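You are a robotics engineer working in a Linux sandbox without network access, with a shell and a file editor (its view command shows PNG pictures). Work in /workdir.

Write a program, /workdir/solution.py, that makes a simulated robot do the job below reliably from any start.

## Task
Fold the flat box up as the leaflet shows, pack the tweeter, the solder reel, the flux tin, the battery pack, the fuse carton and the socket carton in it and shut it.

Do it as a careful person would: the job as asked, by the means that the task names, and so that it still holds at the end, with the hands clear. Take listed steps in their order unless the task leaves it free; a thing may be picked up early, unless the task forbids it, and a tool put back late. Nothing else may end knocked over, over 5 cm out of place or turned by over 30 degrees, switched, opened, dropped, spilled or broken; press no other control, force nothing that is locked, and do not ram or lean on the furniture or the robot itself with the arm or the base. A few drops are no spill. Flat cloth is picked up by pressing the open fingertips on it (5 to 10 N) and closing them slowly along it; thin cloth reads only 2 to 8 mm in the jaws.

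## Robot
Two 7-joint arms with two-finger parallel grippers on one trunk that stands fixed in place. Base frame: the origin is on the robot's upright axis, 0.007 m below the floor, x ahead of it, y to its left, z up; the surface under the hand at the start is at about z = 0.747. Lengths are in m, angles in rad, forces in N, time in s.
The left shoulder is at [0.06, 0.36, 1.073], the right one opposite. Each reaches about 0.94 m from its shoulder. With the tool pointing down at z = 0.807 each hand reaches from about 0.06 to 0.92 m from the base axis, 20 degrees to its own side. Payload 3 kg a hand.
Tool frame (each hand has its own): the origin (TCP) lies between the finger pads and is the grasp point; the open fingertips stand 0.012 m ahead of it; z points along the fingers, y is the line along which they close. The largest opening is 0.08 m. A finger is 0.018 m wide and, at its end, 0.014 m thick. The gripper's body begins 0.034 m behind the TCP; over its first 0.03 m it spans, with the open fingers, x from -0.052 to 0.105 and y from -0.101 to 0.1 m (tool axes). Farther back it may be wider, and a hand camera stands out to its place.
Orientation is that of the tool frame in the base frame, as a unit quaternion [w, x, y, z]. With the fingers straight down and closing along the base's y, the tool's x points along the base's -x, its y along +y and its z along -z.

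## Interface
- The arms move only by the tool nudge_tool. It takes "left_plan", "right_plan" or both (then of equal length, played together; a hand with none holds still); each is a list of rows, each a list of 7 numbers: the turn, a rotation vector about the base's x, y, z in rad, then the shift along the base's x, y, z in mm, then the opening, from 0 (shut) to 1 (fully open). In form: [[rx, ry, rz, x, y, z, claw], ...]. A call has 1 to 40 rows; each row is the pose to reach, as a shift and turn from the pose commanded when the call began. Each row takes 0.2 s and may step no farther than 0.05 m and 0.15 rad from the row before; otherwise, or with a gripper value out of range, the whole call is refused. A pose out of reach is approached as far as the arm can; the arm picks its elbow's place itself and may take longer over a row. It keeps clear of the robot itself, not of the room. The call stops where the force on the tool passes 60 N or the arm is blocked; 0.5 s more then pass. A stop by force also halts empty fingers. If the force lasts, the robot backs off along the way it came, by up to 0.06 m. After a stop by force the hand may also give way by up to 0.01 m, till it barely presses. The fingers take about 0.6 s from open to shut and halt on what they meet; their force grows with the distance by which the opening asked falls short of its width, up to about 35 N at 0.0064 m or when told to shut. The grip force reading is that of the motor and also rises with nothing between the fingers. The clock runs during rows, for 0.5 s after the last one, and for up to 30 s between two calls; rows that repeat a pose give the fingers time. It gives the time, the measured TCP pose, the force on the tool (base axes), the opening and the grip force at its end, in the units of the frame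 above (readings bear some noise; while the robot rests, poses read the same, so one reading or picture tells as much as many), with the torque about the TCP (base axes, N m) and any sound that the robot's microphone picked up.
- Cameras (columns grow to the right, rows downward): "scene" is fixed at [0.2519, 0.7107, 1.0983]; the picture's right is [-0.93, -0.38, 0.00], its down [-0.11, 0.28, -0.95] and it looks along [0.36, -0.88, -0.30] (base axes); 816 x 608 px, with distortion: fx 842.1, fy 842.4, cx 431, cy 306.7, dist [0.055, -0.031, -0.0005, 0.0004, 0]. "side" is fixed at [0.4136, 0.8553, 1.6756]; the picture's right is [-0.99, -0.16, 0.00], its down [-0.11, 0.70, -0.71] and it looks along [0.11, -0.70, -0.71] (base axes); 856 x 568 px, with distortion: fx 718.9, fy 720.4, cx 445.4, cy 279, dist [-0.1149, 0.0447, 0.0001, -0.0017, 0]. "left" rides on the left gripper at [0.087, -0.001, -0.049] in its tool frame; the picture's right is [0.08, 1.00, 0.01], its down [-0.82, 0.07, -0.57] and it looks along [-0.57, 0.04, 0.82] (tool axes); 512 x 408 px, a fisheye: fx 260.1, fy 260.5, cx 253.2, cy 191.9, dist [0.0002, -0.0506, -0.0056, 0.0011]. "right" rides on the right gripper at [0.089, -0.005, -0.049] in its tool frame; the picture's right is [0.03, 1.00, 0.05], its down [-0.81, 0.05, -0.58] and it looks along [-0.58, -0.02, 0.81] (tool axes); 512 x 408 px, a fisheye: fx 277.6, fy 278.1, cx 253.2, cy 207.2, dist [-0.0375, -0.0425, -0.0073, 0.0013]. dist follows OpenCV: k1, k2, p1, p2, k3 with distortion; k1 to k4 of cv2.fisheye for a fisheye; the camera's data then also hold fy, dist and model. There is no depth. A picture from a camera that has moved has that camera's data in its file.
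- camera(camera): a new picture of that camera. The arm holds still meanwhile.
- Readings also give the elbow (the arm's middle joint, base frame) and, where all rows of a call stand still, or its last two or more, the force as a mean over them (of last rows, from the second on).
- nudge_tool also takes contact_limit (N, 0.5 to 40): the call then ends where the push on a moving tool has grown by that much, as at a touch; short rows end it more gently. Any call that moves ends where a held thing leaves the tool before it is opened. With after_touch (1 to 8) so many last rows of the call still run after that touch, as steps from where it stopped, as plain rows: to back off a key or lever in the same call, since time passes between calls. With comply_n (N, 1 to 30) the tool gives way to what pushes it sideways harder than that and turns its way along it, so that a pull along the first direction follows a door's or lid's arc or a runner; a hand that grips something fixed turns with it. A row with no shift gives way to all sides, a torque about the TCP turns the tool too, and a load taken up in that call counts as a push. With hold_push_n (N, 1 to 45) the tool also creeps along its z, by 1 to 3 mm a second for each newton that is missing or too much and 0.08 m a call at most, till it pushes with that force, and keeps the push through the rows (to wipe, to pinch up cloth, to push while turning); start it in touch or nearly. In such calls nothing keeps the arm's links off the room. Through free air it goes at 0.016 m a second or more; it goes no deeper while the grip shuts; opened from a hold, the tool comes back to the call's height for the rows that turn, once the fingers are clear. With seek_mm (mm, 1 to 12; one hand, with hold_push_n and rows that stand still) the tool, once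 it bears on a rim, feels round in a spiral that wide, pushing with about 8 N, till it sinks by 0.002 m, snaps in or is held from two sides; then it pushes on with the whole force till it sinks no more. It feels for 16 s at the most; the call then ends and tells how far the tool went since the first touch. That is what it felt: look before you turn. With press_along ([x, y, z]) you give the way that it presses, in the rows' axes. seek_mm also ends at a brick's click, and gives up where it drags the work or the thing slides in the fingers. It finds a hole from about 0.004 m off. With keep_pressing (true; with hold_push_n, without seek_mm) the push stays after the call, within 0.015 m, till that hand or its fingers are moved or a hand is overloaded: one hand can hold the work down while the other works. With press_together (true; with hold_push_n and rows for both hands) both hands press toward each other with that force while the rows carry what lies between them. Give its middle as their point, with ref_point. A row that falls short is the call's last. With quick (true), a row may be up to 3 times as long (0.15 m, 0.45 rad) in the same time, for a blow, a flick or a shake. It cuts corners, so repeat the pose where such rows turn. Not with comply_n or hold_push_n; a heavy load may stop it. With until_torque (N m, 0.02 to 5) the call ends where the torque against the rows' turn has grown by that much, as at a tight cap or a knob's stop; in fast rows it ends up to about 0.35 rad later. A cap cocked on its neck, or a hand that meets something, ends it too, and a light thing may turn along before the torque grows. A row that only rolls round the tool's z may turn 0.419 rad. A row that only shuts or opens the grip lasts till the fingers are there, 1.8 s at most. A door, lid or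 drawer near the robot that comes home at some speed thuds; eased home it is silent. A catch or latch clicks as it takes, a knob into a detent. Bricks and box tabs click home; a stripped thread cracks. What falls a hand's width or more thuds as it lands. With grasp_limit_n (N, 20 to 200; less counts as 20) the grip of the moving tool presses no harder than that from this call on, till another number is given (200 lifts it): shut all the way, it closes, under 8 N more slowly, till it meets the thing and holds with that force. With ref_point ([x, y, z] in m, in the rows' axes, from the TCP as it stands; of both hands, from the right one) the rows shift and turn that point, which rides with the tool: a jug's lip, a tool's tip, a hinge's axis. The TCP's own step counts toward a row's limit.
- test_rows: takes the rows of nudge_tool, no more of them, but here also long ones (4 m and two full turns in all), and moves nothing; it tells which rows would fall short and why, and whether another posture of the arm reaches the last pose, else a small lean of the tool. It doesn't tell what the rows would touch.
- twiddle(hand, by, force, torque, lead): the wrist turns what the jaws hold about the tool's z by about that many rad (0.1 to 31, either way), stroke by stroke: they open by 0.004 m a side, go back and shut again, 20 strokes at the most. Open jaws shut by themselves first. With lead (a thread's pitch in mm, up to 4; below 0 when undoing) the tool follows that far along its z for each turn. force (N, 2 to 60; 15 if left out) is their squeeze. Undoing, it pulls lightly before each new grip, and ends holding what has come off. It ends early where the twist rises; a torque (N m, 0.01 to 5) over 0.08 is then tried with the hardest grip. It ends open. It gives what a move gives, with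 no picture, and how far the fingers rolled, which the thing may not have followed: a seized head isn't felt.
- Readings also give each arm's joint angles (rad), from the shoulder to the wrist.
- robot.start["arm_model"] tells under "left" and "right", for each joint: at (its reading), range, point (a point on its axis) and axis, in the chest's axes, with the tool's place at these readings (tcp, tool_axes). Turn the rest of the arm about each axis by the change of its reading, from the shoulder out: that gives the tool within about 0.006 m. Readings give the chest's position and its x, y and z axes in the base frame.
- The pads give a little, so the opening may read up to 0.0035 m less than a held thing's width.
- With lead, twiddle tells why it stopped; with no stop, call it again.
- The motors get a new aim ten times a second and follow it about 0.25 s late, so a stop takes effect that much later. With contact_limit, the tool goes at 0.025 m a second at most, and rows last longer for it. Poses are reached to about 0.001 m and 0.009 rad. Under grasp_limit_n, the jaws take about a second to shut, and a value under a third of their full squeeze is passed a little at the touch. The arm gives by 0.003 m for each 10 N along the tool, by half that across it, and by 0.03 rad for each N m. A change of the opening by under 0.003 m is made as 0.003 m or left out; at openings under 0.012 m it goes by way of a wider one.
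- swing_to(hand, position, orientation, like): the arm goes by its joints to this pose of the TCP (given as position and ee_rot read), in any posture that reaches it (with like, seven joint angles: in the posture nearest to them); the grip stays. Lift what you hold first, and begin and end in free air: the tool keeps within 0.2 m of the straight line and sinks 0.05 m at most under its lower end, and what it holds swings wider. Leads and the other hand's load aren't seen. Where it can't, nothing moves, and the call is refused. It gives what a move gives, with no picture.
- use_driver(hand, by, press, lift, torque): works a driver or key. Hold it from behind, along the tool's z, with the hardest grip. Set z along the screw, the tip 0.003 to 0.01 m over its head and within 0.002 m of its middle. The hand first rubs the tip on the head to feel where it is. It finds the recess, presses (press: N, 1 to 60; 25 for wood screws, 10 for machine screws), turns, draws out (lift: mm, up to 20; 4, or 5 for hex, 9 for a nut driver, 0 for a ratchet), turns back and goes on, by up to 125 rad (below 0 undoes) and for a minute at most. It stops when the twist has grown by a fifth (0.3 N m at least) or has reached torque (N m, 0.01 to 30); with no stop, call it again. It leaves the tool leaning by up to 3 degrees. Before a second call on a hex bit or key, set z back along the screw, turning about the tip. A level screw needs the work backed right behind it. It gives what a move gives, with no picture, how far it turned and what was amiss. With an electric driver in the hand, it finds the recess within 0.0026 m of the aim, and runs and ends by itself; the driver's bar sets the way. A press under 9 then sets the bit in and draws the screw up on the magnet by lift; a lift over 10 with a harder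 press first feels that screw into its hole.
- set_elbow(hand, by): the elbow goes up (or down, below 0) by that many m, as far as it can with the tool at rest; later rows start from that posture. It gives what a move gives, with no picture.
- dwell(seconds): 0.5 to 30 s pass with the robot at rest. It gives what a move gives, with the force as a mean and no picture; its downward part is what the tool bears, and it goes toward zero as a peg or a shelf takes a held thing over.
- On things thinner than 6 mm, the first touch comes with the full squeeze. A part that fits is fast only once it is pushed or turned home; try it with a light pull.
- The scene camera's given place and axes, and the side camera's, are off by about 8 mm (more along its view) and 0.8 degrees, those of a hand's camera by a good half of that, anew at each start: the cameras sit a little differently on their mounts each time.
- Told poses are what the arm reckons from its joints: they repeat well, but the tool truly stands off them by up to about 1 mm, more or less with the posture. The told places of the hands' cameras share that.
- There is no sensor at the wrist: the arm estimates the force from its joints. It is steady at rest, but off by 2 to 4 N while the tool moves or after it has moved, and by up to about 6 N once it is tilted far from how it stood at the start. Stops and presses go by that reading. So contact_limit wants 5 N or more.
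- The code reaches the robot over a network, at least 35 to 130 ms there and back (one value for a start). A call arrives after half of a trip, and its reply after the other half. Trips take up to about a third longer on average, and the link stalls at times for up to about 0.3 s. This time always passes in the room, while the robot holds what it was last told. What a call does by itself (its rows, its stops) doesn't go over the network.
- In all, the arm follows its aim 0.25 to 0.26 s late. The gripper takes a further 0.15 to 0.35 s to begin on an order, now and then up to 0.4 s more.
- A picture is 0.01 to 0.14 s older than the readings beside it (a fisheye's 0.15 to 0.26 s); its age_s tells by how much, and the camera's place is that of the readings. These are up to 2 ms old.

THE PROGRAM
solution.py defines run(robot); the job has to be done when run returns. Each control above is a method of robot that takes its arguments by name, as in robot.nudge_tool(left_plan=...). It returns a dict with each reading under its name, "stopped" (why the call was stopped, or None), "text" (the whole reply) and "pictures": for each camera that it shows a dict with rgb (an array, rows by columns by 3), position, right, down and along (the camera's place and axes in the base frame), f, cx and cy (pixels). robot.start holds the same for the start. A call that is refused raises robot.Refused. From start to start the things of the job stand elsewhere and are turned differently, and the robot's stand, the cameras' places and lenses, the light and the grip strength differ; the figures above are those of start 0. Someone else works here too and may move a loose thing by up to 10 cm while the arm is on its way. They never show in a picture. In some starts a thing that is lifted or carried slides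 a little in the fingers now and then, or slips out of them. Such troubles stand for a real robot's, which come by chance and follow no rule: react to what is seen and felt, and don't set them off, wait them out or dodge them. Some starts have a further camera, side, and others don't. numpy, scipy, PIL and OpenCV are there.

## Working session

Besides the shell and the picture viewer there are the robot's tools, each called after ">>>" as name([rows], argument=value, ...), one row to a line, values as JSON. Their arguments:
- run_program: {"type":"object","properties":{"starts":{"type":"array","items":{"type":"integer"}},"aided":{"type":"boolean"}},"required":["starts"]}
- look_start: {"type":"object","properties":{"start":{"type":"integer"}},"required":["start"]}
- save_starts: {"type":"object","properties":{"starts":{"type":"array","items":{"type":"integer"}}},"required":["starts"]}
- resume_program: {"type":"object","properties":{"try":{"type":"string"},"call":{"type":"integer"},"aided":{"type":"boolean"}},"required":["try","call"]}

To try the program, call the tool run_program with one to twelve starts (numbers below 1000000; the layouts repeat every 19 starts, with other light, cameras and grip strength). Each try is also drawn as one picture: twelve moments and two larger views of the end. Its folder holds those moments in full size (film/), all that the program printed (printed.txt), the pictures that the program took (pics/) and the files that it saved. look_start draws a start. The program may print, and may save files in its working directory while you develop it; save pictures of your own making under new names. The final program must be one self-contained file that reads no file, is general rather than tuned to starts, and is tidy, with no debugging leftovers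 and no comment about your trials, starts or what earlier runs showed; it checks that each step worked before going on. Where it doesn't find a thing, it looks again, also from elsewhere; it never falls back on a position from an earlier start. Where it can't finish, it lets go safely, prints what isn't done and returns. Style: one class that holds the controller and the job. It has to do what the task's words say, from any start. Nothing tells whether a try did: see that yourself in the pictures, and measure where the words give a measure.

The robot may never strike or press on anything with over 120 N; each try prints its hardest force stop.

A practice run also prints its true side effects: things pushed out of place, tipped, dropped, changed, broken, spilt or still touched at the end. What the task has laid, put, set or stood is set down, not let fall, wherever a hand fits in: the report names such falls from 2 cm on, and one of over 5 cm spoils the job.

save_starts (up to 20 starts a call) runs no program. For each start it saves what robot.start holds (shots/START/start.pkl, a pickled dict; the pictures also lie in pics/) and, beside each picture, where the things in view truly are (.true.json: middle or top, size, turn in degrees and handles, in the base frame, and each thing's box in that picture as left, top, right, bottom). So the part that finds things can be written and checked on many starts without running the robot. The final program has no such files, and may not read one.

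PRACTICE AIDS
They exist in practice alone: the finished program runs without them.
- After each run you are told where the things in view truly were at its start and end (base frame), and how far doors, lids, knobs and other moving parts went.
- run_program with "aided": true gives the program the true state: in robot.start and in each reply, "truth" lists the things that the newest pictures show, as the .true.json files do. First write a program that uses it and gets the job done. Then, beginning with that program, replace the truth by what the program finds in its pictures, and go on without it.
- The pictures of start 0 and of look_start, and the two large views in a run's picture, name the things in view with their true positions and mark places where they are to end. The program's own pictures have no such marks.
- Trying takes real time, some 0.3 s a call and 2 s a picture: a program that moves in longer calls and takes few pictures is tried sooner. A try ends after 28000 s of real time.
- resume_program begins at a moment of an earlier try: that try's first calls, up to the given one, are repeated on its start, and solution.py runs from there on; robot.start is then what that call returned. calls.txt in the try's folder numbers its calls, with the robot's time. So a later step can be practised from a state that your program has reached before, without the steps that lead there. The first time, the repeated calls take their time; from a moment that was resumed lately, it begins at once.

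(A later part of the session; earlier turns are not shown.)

```bash
cd /workdir/dev; cat job.py | sed -n 520,800p; cat wrap.py; cat driver.py; cat L
```

```text
                           key=lambda place: abs(place[0] - 560) + self.clutter(place, *SHUTTING_ZONES))
        return self.slide_box()

    # ------------------------------------------------------------ folding

    def pin(self, hand, pose, force=20):
        """Holds the box down, with fingertips that touch it in this pose."""
        self.come_down({hand: raised(pose, 5)})
        unloaded = self.reply[hand + '_contact_force'][2]
        self.work({hand: [raised(pose, -9)]}, 4)
        missing = force + unloaded - self.reply[hand + '_contact_force'][2]
        if missing > 3:
            self.work({hand: [raised(pose, -9 - min(missing / 1.7, 8))]}, 4)

    def crease(self, spans, fold, *arguments):
        """Makes a fold, till its creases are seen to rest within these spans."""
        self.inspect()
        if self.at_hand and all(low < self.angles[name] < high for name, (low, high) in spans.items()):
            self.at_hand = {}
            return True
        self.keep_station()
        self.at_hand = spans
        fold(*arguments)

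    def keep_station(self):
        self.inspect()
        if (abs(self.box - self.station) > [25, 40, 9, 9]).any():
            self.achieve('moving the box within reach', self.slide_box)

    def raise_edge(self, hand, pose, crease, length, top=48, tilt=3):
        """Walks a flat panel's edge up the back of a finger, and swings the panel up by it.

        Short panels need a firm push, which is gauged by how far the arm flexes.
        """
        edge, flex = crease + length, np.clip(280 / length, 3, 5.5)
        bite = 2 * flex
        self.come_down({hand: pose(edge + 8, 4, NARROW)})
        self.work({hand: [pose(edge + 8, -1, NARROW, 4, 0), pose(edge - 6, -1, NARROW, 4, 0), pose(edge - 6, 2, NARROW, 0, 0)]}, 4)
        for _ in range(3 if length < 50 else 2):
            self.work({hand: [pose(edge - bite + abs(twist) / 10, 2, NARROW, sway=sway + tilt, twist=twist) for sway, twist in WALK]})
            bite += np.clip(2 * (flex - np.linalg.norm((self.measured(hand)[0] - self.aim[hand][0])[:2])), 0, flex / 2)
        arc = [pose(crease + length * cosd(angle) - np.interp(angle, (20, 48), (bite, 7.5)),
                    max(2, length * sind(angle) - 6 - length / 45), NARROW, sway=0)
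               for angle in (0, 14, *range(20, top, 10), top)]
        self.work({hand: arc}, max(3, length / 14))

    def side_pusher(self, hand, y, stagger=0, swivel=0):
        """The left hand takes the near side and the right hand the far one; they lean apart, for their wrists to pass."""
        mirror, s = (1 if each == 'left' else -1 for each in (self.fore, hand))
        return pusher(mirror * (swivel - 90 * s), (y - mirror * s * stagger) * Y, mirror, -13)

    def fold_side(self, s, y, crease, length):
        """Folds up a side wall or a wing with one hand, while the other holds the blank down across from it."""
        hand, other = HANDS[::s]
        push, hold = self.side_pusher(hand, y, 28), self.side_pusher(other, y, 48, 20)(52, CARD + 1, lean=2.5)
        ready = {each: [self.side_pusher(each, y, 70)(135 - gap / 2, 90, gap)] for each, gap in ((hand, NARROW), (other, WIDE))}
        self.work(ready)
        for each in HANDS:
            self.tuck_elbow(each)
        self.pin(other, hold, 28)
        self.raise_edge(hand, push, crease, length, tilt=-3)
        self.spread(hand)
        self.work({hand: [push(crease + 33, length - 14, NARROW)] * 3}, 8)
        self.work({hand: [push(crease + 35, 55, NARROW)] + ready[hand], other: [raised(hold, 55)] + ready[other]}, 20)

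    def set_sides(self):
        """Bends both side walls far over, so that they spring back upright."""
        push = {hand: self.side_pusher(hand, 0) for hand in HANDS}
        self.come_down({hand: pose(139, 25, NARROW) for hand, pose in push.items()})
        self.work({hand: [pose(120, 26, NARROW), pose(88, 26)] for hand, pose in push.items()}, 5)
        self.work({hand: [pose(*on_face(96.5, 36, angle), lean=-6) for angle in (135, 144, 153)] for hand, pose in push.items()}, 5)
        self.wait(4)
        self.work({hand: [pose(76, 52, lean=-6), pose(90, 95)] for hand, pose in push.items()}, 10)

    def pin_floor(self):
        self.pin(self.aft, (np.array([0, 60, CARD + 2]), facing(90, 0, 14), WIDE))

    def pin_front_wall(self, x):
        self.pin(self.fore, (np.array([x, -78, 50]), facing(-90, 0, -14), WIDE))

    def grip_front_wall(self):
        self.come_down({self.fore: opened(on_front_wall(), 30)})
        self.work({self.fore: [on_front_wall()] * 4}, grasp_limit_n=25)
        if not 5 < self.measured(self.fore)[2] < 14:
            raise RuntimeError('the front wall was missed')

    def fold_ear(self, name, top):
        """Swings an ear in with the shut fingers, far enough that it springs back square."""
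        s, end, _ = np.sign(CREASES[name][0])
        hand = self.fore if end < 0 else self.aft
        hinge = np.array([s * (98.5 - 1.5 * end), end * 78.4, 24])

        def pose(angle, off=0):
            along, behind = np.array([-s * sind(angle), end * cosd(angle), 0]), np.array([s * cosd(angle), end * sind(angle), 0])
            off += 4.5 + 11 * abs(cosd(angle)) + 6 * abs(sind(angle))
            return hinge + 42 * along + off * behind, facing(90 * end, 0, 10 * end), 0

        self.keep_station()
        if end < 0:
            self.pin_floor()
        else:
            self.pin_front_wall(-20 * s)
        self.come_down({hand: pose(0, 8)})
        self.work({hand: [pose(angle) for angle in np.linspace(0, top, 11)]}, 12)
        self.wait(4)
        self.work({hand: [pose(angle) for angle in np.linspace(top, 70, 5)] + [raised(pose(70), 60)]}, 20)
        self.rise()
        view, = self.look_from({hand: pose_to_base(self.box, ((60 * s, 100 * end, 135), facing(90 * end, 0, 10 * end), WIDE))})
        self.angles[name] = ear_angle(view, self.box, self.angles, name)
        return self.angles[name] > top / 2

    def fold_front(self):
        """Raises the front wall, rolls the inner wall over the ears and presses its tabs home."""
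        push = pusher(0, finger=-1)
        self.pin_floor()
        if self.angles['front'] < 25:
            self.raise_edge(self.fore, push, 81.5, 95.5, 68)
            way = [push(out, z, lean=lean) for out, z, lean in (
                (79, 86, 0), (62, 84, 0), (52, 75, 0), (51, 66, -4), (46, 57, -8), (42, 50, -10), (36, 48, -10))]
        else:
            self.come_down({self.fore: push(41, 51, lean=-18)})
            way = [push(20, 64, lean=-18), push(8, 66, 66, -18), push(36, 55, 36, -18), push(36, 48, 36, -10)]
        self.work({self.fore: way}, 6)
        self.work({self.aft: [((0, 70, 20), facing(90, 0, 14), WIDE), ((0, 200, 100), facing(90), WIDE)]}, 15)
        for out, z, lean, sway in ((49.5, 36, -5, 0), (49, 20, 0, 0), (54, 11, 0, 6), (60, 8, 0, 10), (66, 10, 0, 13)):
            self.squeeze([push(out - FINGER, z, 84.5 - out, lean, sway)])
        grip = np.array([0, -78, 13]), facing(0, -15), 0
        self.heard = ''
        self.squeeze([grip] * 6)
        for depth in (6, 10, 13, 15, 17, 19, 21):
            if self.heard.count('click') < 2:
                self.squeeze([raised(grip, -depth)])
        self.squeeze([raised(grip, -2)])
        self.squeeze([opened(grip, WIDE), raised(opened(grip, WIDE), 25)])
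        self.rise()

    def squeeze(self, way):
        """Moves the fore hand slowly about the double wall, whose giving way reads as a lost grip."""
        for _ in range(3):
            try:
                return self.work({self.fore: way}, 4)
            except RuntimeError as stop:
                if 'left the tool' not in str(stop):
                    raise

    def fold_back(self):
        """Raises the back wall. The box is tilted for a moment, for the fingers to get under the flat lid's end."""
        self.grip_front_wall()
        self.come_down({self.aft: behind_lid(330, 52, 10)})
        self.work({self.fore: [on_front_wall(tilt) for tilt in range(0, 15, 2)]})
        self.work({self.aft: [behind_lid(299, 52, 10)]}, 10)
        self.work({self.fore: [on_front_wall(tilt) for tilt in range(14, -1, -2)]})
        self.stand_lid(192.5, (19, 0))
        self.work({self.aft: [behind_lid(105, 62, 36), behind_lid(190, 100, 20), behind_lid(295, 130, 0), behind_lid(295, 220, 0)]}, 20)
        self.rise()

    def stand_lid(self, length, start):
        """Swings the lid up by its end, from these bends of back wall and lid, and pushes the back wall upright."""
        arc = []
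        for back, lid in np.linspace(start, (60, max(start[1], 28)), 11):
            lean = np.interp(back + lid, (55, 88), (10, 42))
            y, z = on_lid(back, lid, length, -CARD / 2)
            arc.append(behind_lid(y - 3 - 26 * sind(lean), max(z - 26 * cosd(lean), 5), lean))
        self.work({self.fore: [raised(on_front_wall(), -4)]})
        self.work({self.aft: arc + [behind_lid(98, 62, 36), behind_lid(74, 58, 36)]}, 12)

    def lay_out_lid(self):
        """Lays the lid on the bench again, for its wings and flap."""
        push = pusher(0, -45 * X)
        arc = [push(radius * cosd(angle) - 25.5, CARD + radius * sind(angle)) for angle, radius in (
            (80, 212), (65, 208), (50, 200), (35, 192), (20, 190), (8, 190), (2, 190))]
        self.work({self.aft: [push(10, 255)]})
        self.pin_front_wall(0)
        self.work({self.aft: arc}, 20)
        self.work({self.aft: [push(164.5, 1)]}, 4)
        self.wait(4)
        self.work({self.aft: arc[-2:2:-1]}, 20)
        self.rise()

    def fold_flap(self):
        """Bends the lid's flap far over, so that it springs back square."""
        push, hold = pusher(0, -35 * X), (np.array([-10, 150, CARD + 2]), facing(-90, 0, -12), WIDE)
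        self.work({self.aft: [push(327, 120, NARROW)]})
        self.tuck_elbow(self.aft)
        self.pin(self.fore, hold)
        self.raise_edge(self.aft, push, 279.6, 39.4)
        self.spread(self.aft)
        arc = [push(*on_face(279.6, 31, angle)) for angle in (70, 90, 110, 125, 140, 150)]
        self.work({self.aft: arc[2:]}, 4)
        self.work({self.fore: [raised(hold, 20), ((-10, 120, 90), *hold[1:]), ((0, -40, 90), *hold[1:])]}, 15)
        self.work({self.aft: [push(*on_face(279.6, 31, 164))]}, 3)
        self.wait(4)
        self.work({self.aft: arc[::-1] + [push(305, 80)]}, 8)

    # ------------------------------------------------------------ packing and shutting

    def stowed(self, name):
        """Whether a part was last seen on the box's floor, clear of the other parts and of the slots yet to be filled."""
        places = {part: to_frame(self.box, place[:3])[:2] for part, (place, _) in self.parts.items()}
        inside = {part: place for part, place in places.items() if (abs(place) < [85, 66]).all()}
        return name in inside and all(np.linalg.norm(inside[name] - inside.get(other, SLOTS[other][:2])) > (33 if other in inside else 43)
                                      for other in PARTS if other != name)

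    def stow(self, name):
        hand = self.sight(name)
        if self.stowed(name):
            return True
        if self.take(hand, name):
            x, y, heading = SLOTS[name]
            z = self.aim[hand][0][2] - self.box[2] + CARD
            self.carry(hand, name, pose_to_base(self.box, ((x, y, z), facing(heading), 0)))
        else:
            self.set_aside(hand, name)

    def pack(self):
        """Packs the parts that are not seen in the box."""
        view = self.close_up(self.fore, self.box)
        missing = [name for name in PARTS if not (self.stowed(name) and self.refit(view, name, 55) and self.stowed(name))]
        for name in missing:
            self.inspect()
            self.achieve(f'packing the {name}', self.stow, name)
        return not missing

    def shut(self):
        """Lowers the lid with both wings held in, and presses it home."""
        def both(out, *bends):
            return {self.fore: [at_near_wing(out, *bend) for bend in bends], self.aft: [astride_far_wing(out, *bend) for bend in bends]}

        self.grip_front_wall()
        self.come_down({self.aft: behind_lid(295, 5, 10)})
        self.stand_lid(154.6, (0, self.angles['lid'] - 5))
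        self.wait(4)
        self.work({self.aft: [behind_lid(100, 70, 36), behind_lid(105, 165, 30), astride_far_wing(122, 60, 30, slant=0),
                              astride_far_wing(122, 68, 32)]}, 15)
        free = opened(on_front_wall(), 30)
        self.work({self.fore: [free] * 4 + [raised(free, 70), ((0, -110, 110), facing(-90), WIDE)]}, 20, grasp_limit_n=200)
        self.tuck_elbow(self.fore)
        self.work({self.fore: [((150, -100, 120), facing(-100, 15), WIDE), at_near_wing(128, 68, 32)]})
        self.work(both(122, (68, 32)))
        self.work(both(85, (68, 32)), 4)
        self.work(both(85, (72, 48), (76, 60), (80, 72), (82, 80), (85, 82)), 8)
        self.work(both(100, (85, 82)), 6)
        self.work({self.fore: [at_near_wing(125, 83, 76)], self.aft: [astride_far_wing(100, 85, 82, slant=0)]})
        home = astride_far_wing(100, 90, 90, slant=0)
        self.work({self.aft: [home, raised(home, -4)]}, 3)
        self.wait(4)
        self.rise()

    # ------------------------------------------------------------ the job

    def steps(self):
        return [('finding the box', self.survey),
                ('moving the box within reach', self.slide_box),
                ('folding the near side', self.crease, {'side+': (33, 70)}, self.fold_side, 1, 0, 96.5, 45.5),
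                ('folding the far side', self.crease, {'side-': (33, 70)}, self.fold_side, -1, 0, 96.5, 45.5),
                ('setting the sides upright', self.crease, UPRIGHT, self.set_sides),
                ('folding the near front ear', self.fold_ear, 'front ear+', 138),
                ('folding the far front ear', self.fold_ear, 'front ear-', 138),
                ('locking the front wall', self.crease, LATCHED, self.fold_front),
                ('folding the near back ear', self.fold_ear, 'back ear+', 157),
                ('folding the far back ear', self.fold_ear, 'back ear-', 157),
                ('raising the back wall', self.crease, {'back': (25, 70), 'lid': (-10, 45)}, self.fold_back),
                ('laying out the lid', self.crease, {'back': (-10, 16), 'lid': (-6, 22)}, self.lay_out_lid),
                ('folding the near wing', self.crease, {'wing+': (40, 72)}, self.fold_side, 1, 220, 92, 38),
                ('folding the far wing', self.crease, {'wing-': (40, 72)}, self.fold_side, -1, 220, 92, 38),
                ('folding the flap', self.crease, {'flap': (74, 114)}, self.fold_flap),
                ('packing the parts', self.pack),
                ('moving the box back', self.move_back),
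                ('shutting the lid', self.crease, SHUT, self.shut)]

import sys,pickle,warnings,traceback; sys.path.insert(0,'/workdir/dev'); warnings.simplefilter('ignore')
import job
from job import *
np.set_printoptions(precision=1,suppress=True,linewidth=200)
NAMES={'front wall':'front','wall top':'top','inner wall':'inner','back wall':'back','lid':'lid','lid flap':'flap'}
for a,b in(('side','side'),('front ear','front ear'),('back ear','back ear'),('lid wing','wing')): NAMES['right '+a]=b+'+'; NAMES['left '+a]=b+'-'
SH=lambda n:''.join(w[0] for w in n.split())+(n[-1] if n[-1] in'+-' else n[1])
class Proxy:
    def __init__(s,r,n): s.r=r; s.n=n; s.start=r.start; s.Refused=r.Refused; s.T={}; s.age={}; s.eat(r.start)
    def eat(s,x):
        for t in x.get('truth',[]): s.T[t['name']]=t; s.age[t['name']]=s.n
    def __getattr__(s,k):
        def f(**a):
            x=getattr(s.r,k)(**a); s.n+=1; s.eat(x)
            if 'clock' in x:
                s.clock=x['clock']; g=sys._getframe(1)
                while g.f_code.co_name in('move','work','wait','squeeze'): g=g.f_back
                j=getattr(s,'job',None); ex=[l for l in x['text'].split('\n') if not l.startswith(('left_','right_','chest','clock','left joints','right joints','stops so far'))]
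                if ex and k!='swing_to': print('  !',s.n,g.f_code.co_name,[e[:90] for e in ex],file=open('rep.txt','a'))
                if j is not None and j.box is not None:
                    j.reply=x; t=f'{s.n} {s.clock:.0f}s {g.f_code.co_name}:{g.f_lineno}'
                    for h in HANDS:
                        if h+'_plan' in a or np.linalg.norm(x[h+'_contact_force'])>8: t+=f" {h[0]}{to_frame(j.box,j.measured(h)[0]).round()} f{(np.array(x[h+'_contact_force'])@axes_of(j.box)).round()} g{x[h+'_finger_gap']*1000:.0f}"
                    open('joints.txt','a').write(repr((s.n,g.f_code.co_name,[x[h+'_joint angles'] for h in HANDS],[x[h+'_elbow'] for h in HANDS]))+'\n')
                    open('log.txt','a').write(' '.join((t+' '+j.truth()).replace('. ',' ').replace('.]',']').split())+'\n')
            return x
        return f
class Dev(Job):
    def __init__(s,robot,state=None,call=None):
        n=0; robot.start.setdefault('arm_model',pickle.load(open('/workdir/shots/0/start.pkl','rb'))['arm_model'])
        if state: n=int(state.split('/')[1]); D=pickle.load(open(f'/workdir/runs/{state}.pkl','rb')); fresh='left_position' in robot.start; robot.start.update({} if fresh else D['reply'])
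        super().__init__(Proxy(robot,n)); s.robot.job=s; s.shown={}
        if state:
            s.__dict__.update(D); s.robot.T={**D['T'],**s.robot.T}; s.robot.clock=robot.start['clock']
            if call: s.robot.n=call; s.reply=robot.start; s.aim={h:s.measured(h) for h in HANDS}
    def true_angles(s):
        A={NAMES[n[9:]]:t['now'] for n,t in s.robot.T.items() if 'now' in t and n[9:] in NAMES}
        T,age=s.robot.T,s.robot.age; L='flat box lid'
        if age.get(L,0)>age.get('flat box back wall',0):
            b=T['flat box']; _,y,z=to_frame(np.r_[np.array(b['centre'])*1000,b['yaw']],np.array(T[L]['centre'])*1000)
            A['back']=np.degrees(np.arctan2(z,y-80.5)-np.arctan2(76.5*sind(A['lid']),45+76.5*cosd(A['lid'])))
        return A if s.fore=='left' else {k.translate({43:45,45:43}):v for k,v in A.items()}
    def truth(s):
        b=s.robot.T.get('flat box')
        if not b: return ''
        return f"b{to_frame(s.box,np.array(b['centre'])*1000).round()} y{(b['yaw']-s.box[3]+180)%360-180:.0f} "+(f"t{b['tilt']} " if b['tilt'] else '')+' '.join(f'{SH(k)}={v:.0f}' for k,v in s.true_angles().items() if abs(v-s.shown.get(k,0))>1.5 and not s.shown.update({k:v}))
    def save(s,pre=''):
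        D={k:v for k,v in s.__dict__.items() if k!='robot'}; D['tangles']=s.true_angles(); D['T']=dict(s.robot.T)
        D['views']=[{**v,'rgb':np.float16(v['rgb']),'grey':None} for v in s.views]
        D['reply']={k:v for k,v in s.reply.items() if k!='pictures'}
        pickle.dump(D,open(f'{pre}{s.robot.n}.pkl','wb'))
    def work(s,ways,*a,**k):
        if not getattr(s,'split',0): return super().work(ways,*a,**k)
        for i in range(0,max(map(len,ways.values())),s.split): super().work({h:w[i:i+s.split] or w[-1:] for h,w in ways.items()},*a,**k)
    def go(s,first=0,last=99):
        for k,(task,*a) in list(enumerate(s.steps()))[first:last]:
            try: s.achieve(task,*a)
            finally: s.report(f'#{k}')
    def inspect(s,*a,**k):
        new=not s.views
        try: return super().inspect(*a,**k)
        finally:
            if new and s.views: s.save()
    def close_up(s,hand,place):
        v=super().close_up(hand,place); s.views=[v]; s.save('c'); s.views=[]; return v
    def report(s,tag):
        A=s.true_angles(); s.__dict__.setdefault('told',{})
        print(s.robot.n,f'{s.robot.clock:.0f}s',tag,'%.2f'%agreement(s.views,s.box,s.angles),' '.join(s.truth().split()),' '.join(f'{SH(k)}={v:.0f}/{s.angles[k]:.0f}' for k,v in A.items() if abs(v-s.told.get(k,0))>2.5 and not s.told.update({k:v})),file=open('rep.txt','a'))
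        s.save()
import sys; sys.path.insert(0,'/workdir/dev')
from wrap import *
def run(robot):
    j=Dev(robot)
    try:
        j.go(0,1); print(j.bench,j.station); j.go(1)
    except (RuntimeError,TimeoutError) as e: print(e)
#!/bin/bash
awk -v a=$2 -v b=$3 '$1>=a&&$1<=b' /workdir/runs/$1/log.txt | grep -v "tuck_elbow\|lower:\|look_from" | cut -d' ' -f1,3- | sed 's/\[ /[/g; s/ g80//g' | cut -c1-150
```

```bash
cd /workdir/dev; cat geo.py
```

```text
from contextlib import suppress
from itertools import product

import cv2
import numpy as np
from scipy import ndimage
from scipy.optimize import least_squares, linear_sum_assignment
from scipy.spatial.transform import Rotation

X, Y, Z = np.eye(3)
HANDS = ('left', 'right')


# ---------------------------------------------------------------- geometry

def sind(a):
    return np.sin(np.radians(a))


def cosd(a):
    return np.cos(np.radians(a))


def unit(v):
    return v / (np.linalg.norm(v, axis=-1, keepdims=True) + 1e-9)


def turn(axis, degrees=1.0):
    return cv2.Rodrigues(np.asarray(axis, float) * np.radians(degrees))[0]


def axes_of(frame):
    """A frame is (x, y, z, yaw). It is mirrored where need be, so that its x always points to the robot."""
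    return turn(Z, frame[3]) * [1 if cosd(frame[3]) < 0 else -1, 1, 1]


def to_base(frame, points):
    return np.asarray(points, float) @ axes_of(frame).T + frame[:3]


def to_frame(frame, points):
    return (np.asarray(points, float) - frame[:3]) @ axes_of(frame)


def lattice(*axes):
    return np.stack(np.meshgrid(*axes, indexing='ij'), -1)


# ---------------------------------------------------------------- the box

def cutting_plan():
    """Each panel's parent and outline in the flat blank; its crease joins the first and last corner."""
    def band(*half):
        return np.array([*half, *[(-x, y) for x, y in half[::-1]]])

    plan = {'floor': (None, band((96.5, -81.5), (96.5, 81.5))),
            'front': ('floor', band((97.5, -81.5), (97.5, -126.5))),
            'top': ('front', band((94, -126.5), (94, -133.6))),
            'inner': ('top', band((94, -133.6), (92, -177), (70, -177), (70, -179.5), (37, -179.5), (37, -177))),
            'back': ('floor', band((96.5, 81.5), (96.5, 126.5))),
            'lid': ('back', band((93, 126.5), (93, 279.6))),
            'flap': ('lid', band((88.5, 279.6), (76.5, 319)))}
    for s, tag in ((1, '+'), (-1, '-')):
        for name, parent, corners in (
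                ('side', 'floor', [(96.5, -78.4), (142, -78.4), (142, 78.4), (96.5, 78.4)]),
                ('front ear', 'side' + tag, [(99.5, -78.4), (99.5, -137.5), (129.5, -137.5), (140.5, -117), (140.5, -78.4)]),
                ('back ear', 'side' + tag, [(99.5, 78.4), (99.5, 132), (129.5, 132), (140.5, 112), (140.5, 78.4)]),
                ('wing', 'lid', [(92, 133), (106, 140), (118, 152), (126, 165), (130, 177), (130, 261.5), (92, 275)])):
            plan[name + tag] = (parent, np.array(corners) * [s, 1])
    return plan


PANELS = cutting_plan()
CARD = 3.0


def edge_marks(corners, spacing=6.0):
    """Points along a panel's outline, in its middle plane, with their outward directions."""
    sense = np.sign(cv2.contourArea(np.float32(corners), oriented=True))
    points, outward = [], []
    for a, b in zip(corners, np.roll(corners, -1, 0)):
        n = int(np.ceil(np.linalg.norm(b - a) / spacing))
        points += [[*(a + (b - a) * (k + .5) / n), CARD / 2] for k in range(n)]
        outward += [sense * np.cross([*unit(b - a), 0], Z)] * n
    return np.array(points), np.array(outward)


MARKS = {name: edge_marks(corners) for name, (_, corners) in PANELS.items()}
OWNER = np.concatenate([[name] * len(points) for name, (points, _) in MARKS.items()])
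CREASES = {name: (np.array([*c[0], CARD / 2]), np.sign(cv2.contourArea(np.float32(c), oriented=True))
                  * np.array([*unit(c[0] - c[-1]), 0])) for name, (_, c) in PANELS.items()}


def folded(angles):
    """The edge marks of the box with these crease angles: places, outward directions, face normals."""
    placed, marks = {None: (np.eye(3), np.zeros(3))}, []
    for name, (parent, _) in PANELS.items():
        R, t = placed[parent]
        pivot, axis = CREASES[name]
        fold = turn(axis, angles.get(name, 0))
        R, t = placed[name] = R @ fold, t + R @ (pivot - fold @ pivot)
        points, outward = MARKS[name]
        marks.append([points @ R.T + t, outward @ R.T, np.tile(R[:, 2], (len(points), 1))])
    return np.concatenate(marks, axis=1)


# ---------------------------------------------------------------- pictures

def eye(view):
    """The camera's place and axes, corrected for how it sits on its bracket."""
    return view['at'] + view['axes'] @ view['seat'][:3], view['axes'] @ turn(view['seat'][3:])


def project(view, points):
    at, axes = eye(view)
    x, y, z = np.moveaxis((points - at) @ axes, -1, 0)
    r = np.hypot(x, y) + 1e-9
    angle = np.minimum(np.arctan2(r, z), 1.2)
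    scale = angle * np.polyval([*view['dist'][::-1], 1], angle ** 2) / r
    return np.stack([x * scale * view['f'] + view['cx'], y * scale * view['fy'] + view['cy']], -1)


def sample(image, pixels):
    pixels = np.float32(pixels)
    return cv2.remap(image, pixels[..., 0], pixels[..., 1], cv2.INTER_LINEAR, borderValue=(np.nan,) * 4)


def make_view(picture, tcp, tool, gap, seat):
    """A hand camera's picture, blanked outside the lens and where the hand itself shows."""
    view = {key: picture[key] for key in ('f', 'fy', 'cx', 'cy', 'dist')}
    view.update(at=np.array(picture['position']) * 1000, seat=seat,
                axes=Rotation.from_matrix(np.column_stack([picture[k] for k in ('right', 'down', 'along')])).as_matrix())
    rgb = cv2.GaussianBlur(np.float32(picture['rgb']), (0, 0), .7)
    clear = np.zeros(rgb.shape[:2], np.uint8)
    cv2.circle(clear, (round(view['cx']), round(view['cy'])), round(.47 * rgb.shape[1]), 1, -1)
    for s in (1, -1):
        for ys, zs in (((gap / 2 - 6, gap / 2 + 21), (-12, 20)), ((gap / 2 - 6, gap / 2 + 36), (-34, -4)), ((0, 110), (-45, -27))):
            corners = lattice([-10, 14], s * np.linspace(*ys, 4), zs).reshape(-1, 3) @ tool.T + tcp
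            cv2.fillConvexPoly(clear, cv2.convexHull(np.int32(project(view, corners))), 0)
    rgb[clear == 0] = np.nan
    view.update(rgb=rgb, grey=rgb.mean(2))
    return view


def outline(view, frame, angles, whole=False):
    """The marks on the box's silhouette: their numbers, face offsets, pixels and outward pixel directions."""
    points, outward, normal = folded(angles)
    squareness = (unit(to_frame(frame, eye(view)[0]) - points) * normal).sum(1)
    offset = np.sign(squareness)[:, None] * CARD / 2
    points = points + normal * offset
    pixels, ahead, out = project(view, to_base(frame, [points, points + np.cross(normal, outward), points + outward]))
    across = unit((ahead - pixels)[:, ::-1] * [1, -1])
    across *= np.sign((across * (out - pixels)).sum(1))[:, None]
    drawn = pixels - pixels.min(0) + 8
    covered = np.zeros(np.int32(drawn.max(0) + 9)[::-1], np.float32)
    for name in PANELS:
        cv2.fillPoly(covered, [np.int32(np.round(drawn[OWNER == name]))], 1)
    beyond = sample(covered, drawn[:, None] + across[:, None] * np.array([[2.5], [5]]))
    seen = sample(view['grey'], pixels[:, None] + across[:, None] * np.array([[-4], [4]]))
    keep = np.flatnonzero((beyond.max(1) < .5) & (whole | np.isfinite(seen).all(1)) & (abs(squareness) > .15))
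    return keep, offset[keep], pixels[keep], across[keep]


def find_edges(view, pixels, across, reach):
    """Along each direction, the offset of the best step from light to dark, and whether there is one."""
    steps = np.arange(-reach - 1, reach + 1.1, .25)
    line = sample(view['grey'], pixels[:, None] + across[:, None] * steps[:, None])
    drop = cv2.GaussianBlur(np.nan_to_num(line[:, :-8] - line[:, 8:]), (7, 1), 0)
    best = (drop * (1 - .4 * (steps[4:-4] / reach) ** 2)).argmax(1)
    rows = np.arange(len(best))
    return steps[best + 4], (drop[rows, best] > .08 * line[rows, best]) & (abs(steps[best + 4]) < reach)


def search_box(views, frame, angles, shifts, turns):
    """The few frames, among these shifts and turns, whose silhouette is lightest inside and darkest outside."""
    points, outward, _ = folded(angles)
    shifts = lattice(*shifts, [0]).reshape(-1, 1, 3)
    score = np.zeros((len(turns), len(shifts)))
    for view in views:
        keep = outline(view, frame, angles, whole=True)[0][::7]
        for i, by in enumerate(turns):
            inside, outside = (sample(view['grey'], project(view, shifts + to_base(frame + [0, 0, 0, by], marks)))
                               for marks in points[keep] + np.multiply.outer([-10, 10], outward[keep]))
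            score[i] += np.nansum(np.clip(np.log((inside + 4) / (outside + 4)), -.3, .5), axis=1)
    return [frame + [*shifts[score[i].argmax(), 0], turns[i]] for i in np.argsort(-score.max(1))[:6]]


def fit_box(views, frame, angles, loose=(), calibrate=False, level=True, reaches=(16, 8, 4, 3)):
    """Fits the frame and the loose creases to the pictures; with calibrate, also the height and the cameras' seats."""
    seats = list({id(view['seat']): view['seat'] for view in views}.values()) if calibrate else []
    prior = np.concatenate([frame, [angles[name] for name in loose], np.zeros(6 * len(seats))])
    spread = np.concatenate([[30, 30, 20 if calibrate and level else .01, 10], [10] * len(loose), [3, 3, 5, .35, .35, .35] * len(seats)])
    state = np.concatenate([prior[:4 + len(loose)], *seats])

    def unpack(values):
        for seat, part in zip(seats, values[4 + len(loose):].reshape(-1, 6)):
            seat[:] = part
        return values[:4], {**angles, **dict(zip(loose, values[4:]))}

    def misfit(values):
        now, bends = unpack(values)
        points, _, normal = folded(bends)
        errors = [((project(view, to_base(now, points[keep] + normal[keep] * offset)) - goal) * across).sum(1)
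                  for view, keep, offset, goal, across in matches]
        errors = np.concatenate([[], *errors]) / (reach / 6)
        return np.concatenate([np.sign(errors) * np.sqrt(np.log1p(errors ** 2)), 2 * (values - prior) / spread])

    for reach in reaches:
        matches = []
        for view in views:
            keep, offset, pixels, across = outline(view, *unpack(state))
            if len(keep):
                shift, ok = find_edges(view, pixels, across, reach)
                matches.append((view, keep[ok], offset[ok], (pixels + across * shift[:, None])[ok], across[ok]))
        state = least_squares(misfit, state, x_scale='jac', ftol=1e-3, max_nfev=12).x
    return unpack(state)


def support(views, frame, angles):
    """For each mark on the box's silhouette, 1 where it lies on an edge in its picture, else -1."""
    hits = []
    for view in views:
        keep, _, pixels, across = outline(view, frame, angles)
        if len(keep):
            hits += list(find_edges(view, pixels, across, 2)[1])
    return np.where(hits, 1, -1)


def agreement(views, frame, angles):
    marks = support(views, frame, angles)
    return np.sum(marks > 0) / max(len(marks), 40)


def ear_angle(view, frame, angles, name):
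    """An ear that is folded in stands within the box's silhouette, but its cut top edge shows as a brown line."""
    def brownness(angle):
        points, outward, normal = folded({**angles, name: angle})[:, OWNER == name]
        lines = to_base(frame, points + np.multiply.outer([0, -4.5, 4.5], normal))[:, outward[:, 2] > .7]
        tint = np.log(sample(view['rgb'], project(view, lines)) + 1) @ [1, 0, -1]
        return np.nan_to_num(tint[0] - tint[1:].mean(0)).mean()

    best = max(range(40, 125, 2), key=brownness)
    return best if brownness(best) > .05 else 0


def find_box(views, guess, angles, span, turns):
    """The box's frame, within these spans and turns of a guess."""
    shifts = [np.arange(-half, half + 1, 16) for half in span]
    frames = [fit_box(views, frame, angles, reaches=(20, 10, 6))[0] for frame in search_box(views, guess, angles, shifts, turns)]
    return max(frames, key=lambda frame: agreement(views, frame, angles))


# ---------------------------------------------------------------- the bench and the parts

CELL = 4.0
TALL = 400
CELLS = lattice(np.arange(200, 1060, CELL), np.arange(-800, 720, CELL), [0.0])[:, :, 0]

# hue (None for black), usual size, whether round, share of the height (from the top) that has the hue
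PARTS = {'tweeter': (None, (42, 42, 19), True, .3),
         'solder reel': (133, (42, 42, 20), True, 1),
         'flux tin': (48, (41, 41, 18), True, .3),
         'battery pack': (221, (52, 30, 16), False, 1),
         'fuse carton': (0, (47, 30, 18), False, .8),
         'socket carton': (23, (48, 32, 20), False, .8)}


def morph(image, operation, cells):
    return cv2.morphologyEx(np.float32(image), operation, cv2.getStructuringElement(cv2.MORPH_ELLIPSE, (cells, cells)))


def colours(view, points):
    """The colours at these points, as shares of the card's white."""
    return np.float32(sample(view['rgb'], project(view, points)) / view['white'])


def against(rgb, wood):
    """How much lighter than the wood these colours are, and how their tint differs (logarithms)."""
    ratio = np.log((rgb + .02) / (wood + .02))
    return ratio.mean(-1), ratio - ratio.mean(-1, keepdims=True)


def unlike(rgb, wood):
    """Over 1 for colours that the wood does not take on, even in a shadow."""
    light, tint = against(rgb, wood)
    return np.nan_to_num(np.hypot(np.maximum(light / .3, -light / .7), np.linalg.norm(tint, axis=-1) / .13))


def likeness(rgb, hue, wood):
    """How strongly each pixel shows a part's colour."""
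    if hue is None:
        light, tint = against(rgb, wood)
        dark = np.clip(.1 - light - np.clip(tint @ [1, 0, -1], -.4, .4), 0, 1.2) / 2
        return np.nan_to_num(dark * np.clip(2 - np.ptp(rgb, axis=-1) / .12, 0, 1))
    h, s, v = cv2.split(cv2.cvtColor(np.nan_to_num(rgb), cv2.COLOR_RGB2HSV))
    floor, width, gain = (np.ptp(wood), 22, 1) if hue < 90 else (.03, 45, 2)
    return gain * np.maximum(s * v - floor, 0) * np.exp(-(((h - hue + 180) % 360 - 180) / width) ** 2)


def score_parts(views, wood, height):
    """For each part and cell, how much a patch of that part's colour and size shows there, white print included."""
    total, weights = 0, .01
    for view in views:
        top = colours(view, CELLS + [0, 0, height + 17])
        nearness = 300 / np.linalg.norm(CELLS + [0, 0, height] - view['at'], axis=2)
        weight = morph(np.isfinite(top[..., 0]), cv2.MORPH_ERODE, 13) * nearness ** 4
        white = np.nan_to_num(np.maximum(top[..., 2] - wood[2] - .05, 0))
        patches = []
        for hue, _, disc, _ in PARTS.values():
            patch = likeness(top, hue, wood)
            if hue is not None:
                patch = np.minimum(morph(patch, cv2.MORPH_DILATE, 9), patch + 2 * white)
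            patch = morph(patch, cv2.MORPH_CLOSE, 5)
            patches.append(cv2.GaussianBlur(morph(patch, cv2.MORPH_OPEN, 7) - morph(patch, cv2.MORPH_OPEN, 19), (0, 0), 2.5))
        total, weights = total + weight * np.array(patches), weights + weight
    return np.float32(total / weights)


def find_parts(views, wood, allowed, height):
    """Where the parts are, of those that show."""
    scores = score_parts(views, wood, height)
    best = scores.max(0)
    rows, cols = np.nonzero((best == morph(best, cv2.MORPH_DILATE, 13)) & (best > .06) & allowed)
    table = scores[:, rows, cols]
    return {list(PARTS)[i]: CELLS[rows[j], cols[j]] + [0, 0, height]
            for i, j in zip(*linear_sum_assignment(-table)) if table[i, j] > .06}


def fit_silhouette(hull, slant, size, disc):
    """Fits a disc or a block of about this size, seen at a slant, to an outline: misfit, middle, yaw and scale."""
    angles, yaws = np.arange(0, 360, 6), np.arange(90, 270, 2)[:, None]
    ways = np.column_stack([cosd(angles), sind(angles)])
    extent = (hull @ ways.T).max(0)
    middle = 2 * extent @ ways / len(ways)
    extent = extent - ways @ middle - size[2] / 2 * abs(ways @ slant)
    radius = size[0] / 2 if disc else 2
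    models = radius + (size[0] / 2 - radius) * abs(cosd(angles - yaws)) + (size[1] / 2 - radius) * abs(sind(angles - yaws))
    scales = np.clip(models @ extent / (models ** 2).sum(1), .88, 1.14)
    misfits = np.sqrt(np.mean((extent - scales[:, None] * models) ** 2, axis=1))
    best = misfits.argmin()
    return misfits[best], middle, yaws[best, 0], scales[best]


def fit_part(view, name, near, wood, others, span=125):
    """The frame and the size, as it lies, of a part that shows near this place and not at the others' places; or None."""
    hue, (length, width, height), disc, share = PARTS[name]
    faces = [((length, width, height), disc, share), ((length, height * (share if disc else 1), width), False, 1 - disc * .7),
             ((width, height, length), False, 1 - disc * .7)]
    middle = near[:3] + height / 2 * Z
    top = colours(view, lattice(*[np.arange(-span, span)] * 2, [0])[:, :, 0] + middle)
    like = cv2.GaussianBlur(likeness(top, hue, wood), (0, 0), .8)
    like = cv2.morphologyEx(like, cv2.MORPH_TOPHAT, np.ones((61, 61)))
    whole = cv2.erode(np.uint8(np.isfinite(top[..., 0])), None, iterations=2, borderValue=0)
    fits = []
    peaks, count = ndimage.label((like == ndimage.maximum_filter(like, 41)) & (like > .15))
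    for number, cut in product(range(1, count + 1), (.6, .8) if hue is None else (.3,)):
        peak = like[peaks == number][0]
        labels = ndimage.label(cv2.morphologyEx(np.uint8(like > cut * peak), cv2.MORPH_CLOSE, np.ones((5, 5))))[0]
        patch = labels == labels[peaks == number][0]
        hull = cv2.convexHull(np.argwhere(patch))[:, 0] - span + middle[:2]
        slant = (hull.mean(0) - view['at'][:2]) / (view['at'][2] - middle[2])
        for k, (size, round_face, shown) in enumerate(faces):
            misfit, place, yaw, scale = fit_silhouette(hull, slant * shown, size, round_face)
            place -= slant * (size[2] * (1 - shown / 2) - height / 2) * (not disc or round_face)
            if misfit < 2.5 and whole[patch].all() and all(np.linalg.norm(place - other[:2]) > 22 for other in others):
                doubt = misfit + .4 * (k > 0) + np.linalg.norm(place - near[:2]) / 100 - 2 * peak
                fits.append((doubt, (np.r_[place, near[2], yaw], scale * np.maximum(size, height))))
    return min(fits, key=lambda fit: fit[0])[1] if fits else None


def find_rim(tops, through, heading, offsets, turns, half):
    """The straight line of strongest colour change near a given one: a point on it and its inward heading."""
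    def strength(offset, by):
        inward = turn(Z, heading + by)
        line = through + inward[:, 0] * offset + np.outer(np.arange(-half, half, 8), inward[:, 1])
        cells = (line + np.multiply.outer([6, -6], inward[:, :1].T) - CELLS[0, 0])[..., 1::-1] / CELL
        light, tint = against(*np.concatenate([sample(top, cells) for top in tops], axis=1))
        steps = np.column_stack([light, 4 * tint])[np.isfinite(light)]
        return np.linalg.norm(np.median(steps, axis=0)) if len(steps) > 40 else 0

    offset, by = max(lattice(offsets, turns).reshape(-1, 2), key=lambda line: strength(*line))
    return through + turn(Z, heading + by)[:, 0] * offset, heading + by


def smooth_wood(top, where):
    """The colour that bare wood would have in each cell of this picture."""
    x, y, _ = np.moveaxis(CELLS / 1000, -1, 0)
    where = where & np.isfinite(top[..., 0])
    x, y = np.clip(x, x[where].min(), x[where].max()), np.clip(y, y[where].min(), y[where].max())
    terms, logs = np.stack([x ** 0, x, y, x * x, x * y, y * y], -1), np.log(top + .02)
    fit = np.median(logs[where], axis=0)
    for _ in range(4):
        error = np.linalg.norm(logs - fit, axis=2)
        near = where & (error <= np.percentile(error[where], 75))
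        fit = terms @ np.linalg.lstsq(terms[near], logs[near], rcond=None)[0]
    return np.exp(fit) - .02


def chart_bench(views, frame):
    """The wood's colour, the bench's frame at its front right corner, and how high things may stand on each cell."""
    blank = np.zeros(CELLS.shape[:2], np.uint8)
    marks = (to_base(frame, folded({})[0]) - CELLS[0, 0])[:, 1::-1] / CELL
    for name in PANELS:
        cv2.fillPoly(blank, [np.int32(np.round(marks[OWNER == name]))], 1)
    blank = morph(blank, cv2.MORPH_DILATE, 7) > 0
    tops = [np.where(blank[..., None], np.nan, colours(view, CELLS + [0, 0, frame[2]])) for view in views]

    front, heading = find_rim(tops, 255 * X, 0, np.arange(0, frame[0] - 310, 4), np.arange(-14, 15), 500)
    deep = turn(Z, heading)[:, 0]
    end, _ = find_rim(tops, front + 220 * deep, heading + 90, np.arange(-780, -430, 4), [0], 200)
    bench = np.array([*(end - 220 * deep)[:2], frame[2], heading + 180])
    ahead, beyond, _ = np.moveaxis(to_frame(bench, CELLS), -1, 0)

    open_bench = (ahead < -8) & (beyond < -8) & ~blank
    wood = np.nanmedian(np.array(tops)[:, open_bench & (ahead > -380)], axis=(0, 1))
    even = [top / smooth_wood(top, open_bench & (ahead > -400)) * wood for top in tops]
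    top = np.ma.median(np.ma.masked_invalid(even), axis=0).filled(np.nan)
    taken = open_bench & (unlike(top, wood) > 1)
    bulky = morph(morph(taken, cv2.MORPH_CLOSE, 3), cv2.MORPH_OPEN, 19)
    bulky = morph(morph(bulky, cv2.MORPH_DILATE, 11) * taken, cv2.MORPH_CLOSE, 15)
    heights = np.where((bulky > 0) | (beyond > 0), TALL, 16 * ndimage.binary_opening(taken, np.ones((2, 2))))
    return wood, bench, heights
```

```bash
cd /workdir/dev; grep -n "def " steps.py | tail -20; sed -n '/def close3/,/^def [a-z]/p' steps.py | head -60; ls ../runs | tail -12; cat ../solution.py
```

```text
124:    def arc(*rows,**kw):
133:def squeeze(d,Y,hinge,L,Z=None,over=True):
135:    def W(s,x,z,a=0,ly=0,yaw=0):
137:    def two(way,**kw): d.go(F=[W(1,*f) for f,b in way],B=[W(-1,*b) for f,b in way],**kw)
151:def flap2(d):
152:    def W(y,z,ly=0,lx=0,yaw=0,g=80):
163:def raise2(d):
169:def side(d,s,Y,hinge,L,top):
171:    def W(s,x,z,a=0,ly=0,yaw=0,dy=0):
182:def lidpt(b,l,s,n):
184:def wingpose(s,x,b,l,S=122,n=20,lean=25,yaw=20):
186:def lidangles(d):
192:def close1(d):
199:def close2(d):
208:def flap3(d,top=164):
209:    def W(y,z,ly=0,lx=0,yaw=0,g=80):
223:def pack2(d,k,name,xy,yaw):
230:def straddle(x,b,l,S=122,gam=15):
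235:def close3(d):
236:    def E(u,h=12,r=198):
def close3(d):
    def E(u,h=12,r=198):
        p,R,g=straddle(-122,90,0); return (np.array([p[0],81.5+r*cosd(u)-2,199*sind(u)-h]),R,g)
    d.go(B=[E(0,-140,225),E(0,-40,225),E(0,-6,225)]); pinwall(d,-30)
    d.go(B=[E(0,-6,200)]+[E(u) for u in(8,15,25,35,50,65,80)],step=10); d.show('up','B')
    d.go(B=[straddle(-122,*w) for w in((62,28,138),(72,32,128),(80,38,122),(86,41,122))],step=10); d.show('127','B'); d.wait(2)
    d.go(B=[straddle(-122,*w) for w in((76,36),(68,32))],step=20); d.show('back','')
    d.go(F=[[-30,-78,70],([160,-100,120],ori(-100,15),80),wingpose(1,150,68,32)]); d.rebox(); lidangles(d)
    both=lambda way,**kw:d.go(F=[wingpose(1,*w) for w in way],B=[straddle(-w[0],*w[1:]) for w in way],**kw)
    both([(122,68,32)]); both([(85,68,32)],step=4); d.show('grip')
    for w in((72,48),(76,60),(80,72),(82,80),(85,82)):
        both([(85,*w)],step=8); d.show(f'{w}')
    d.pic('side')
    both([(100,85,82)],step=6); d.go(F=[wingpose(1,150,80,70)],B=[straddle(-100,85,82,122,0)]); d.show('rel','B')
    d.go(B=[straddle(-100,90,90,122,0)],step=4); d.show('home','B');  d.go(B=[d.tip(d.B,False)-[0,0,4]],step=2); d.show('press','B'); d.wait(4)
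    d.go(B=[d.tip(d.B,False)+[0,0,100]]); lidangles(d); d.wait(20); lidangles(d); d.pic('side')
060_start13
060_start18
060_start6
061_start18
062_start13
062_start18
062_start6
063_start13
063_start18
063_start6
064_start18
065_start18
import sys; sys.path.insert(0,'/workdir/dev')
from wrap import *
def run(robot):
    j=Dev(robot,'063_start18/640')
    j.split=1
    try: j.shut()
    except RuntimeError as e: print(e); j.rise()
    j.at_hand=SHUT; j.inspect(); j.report('x'); j.robot.camera(camera='scene')
```

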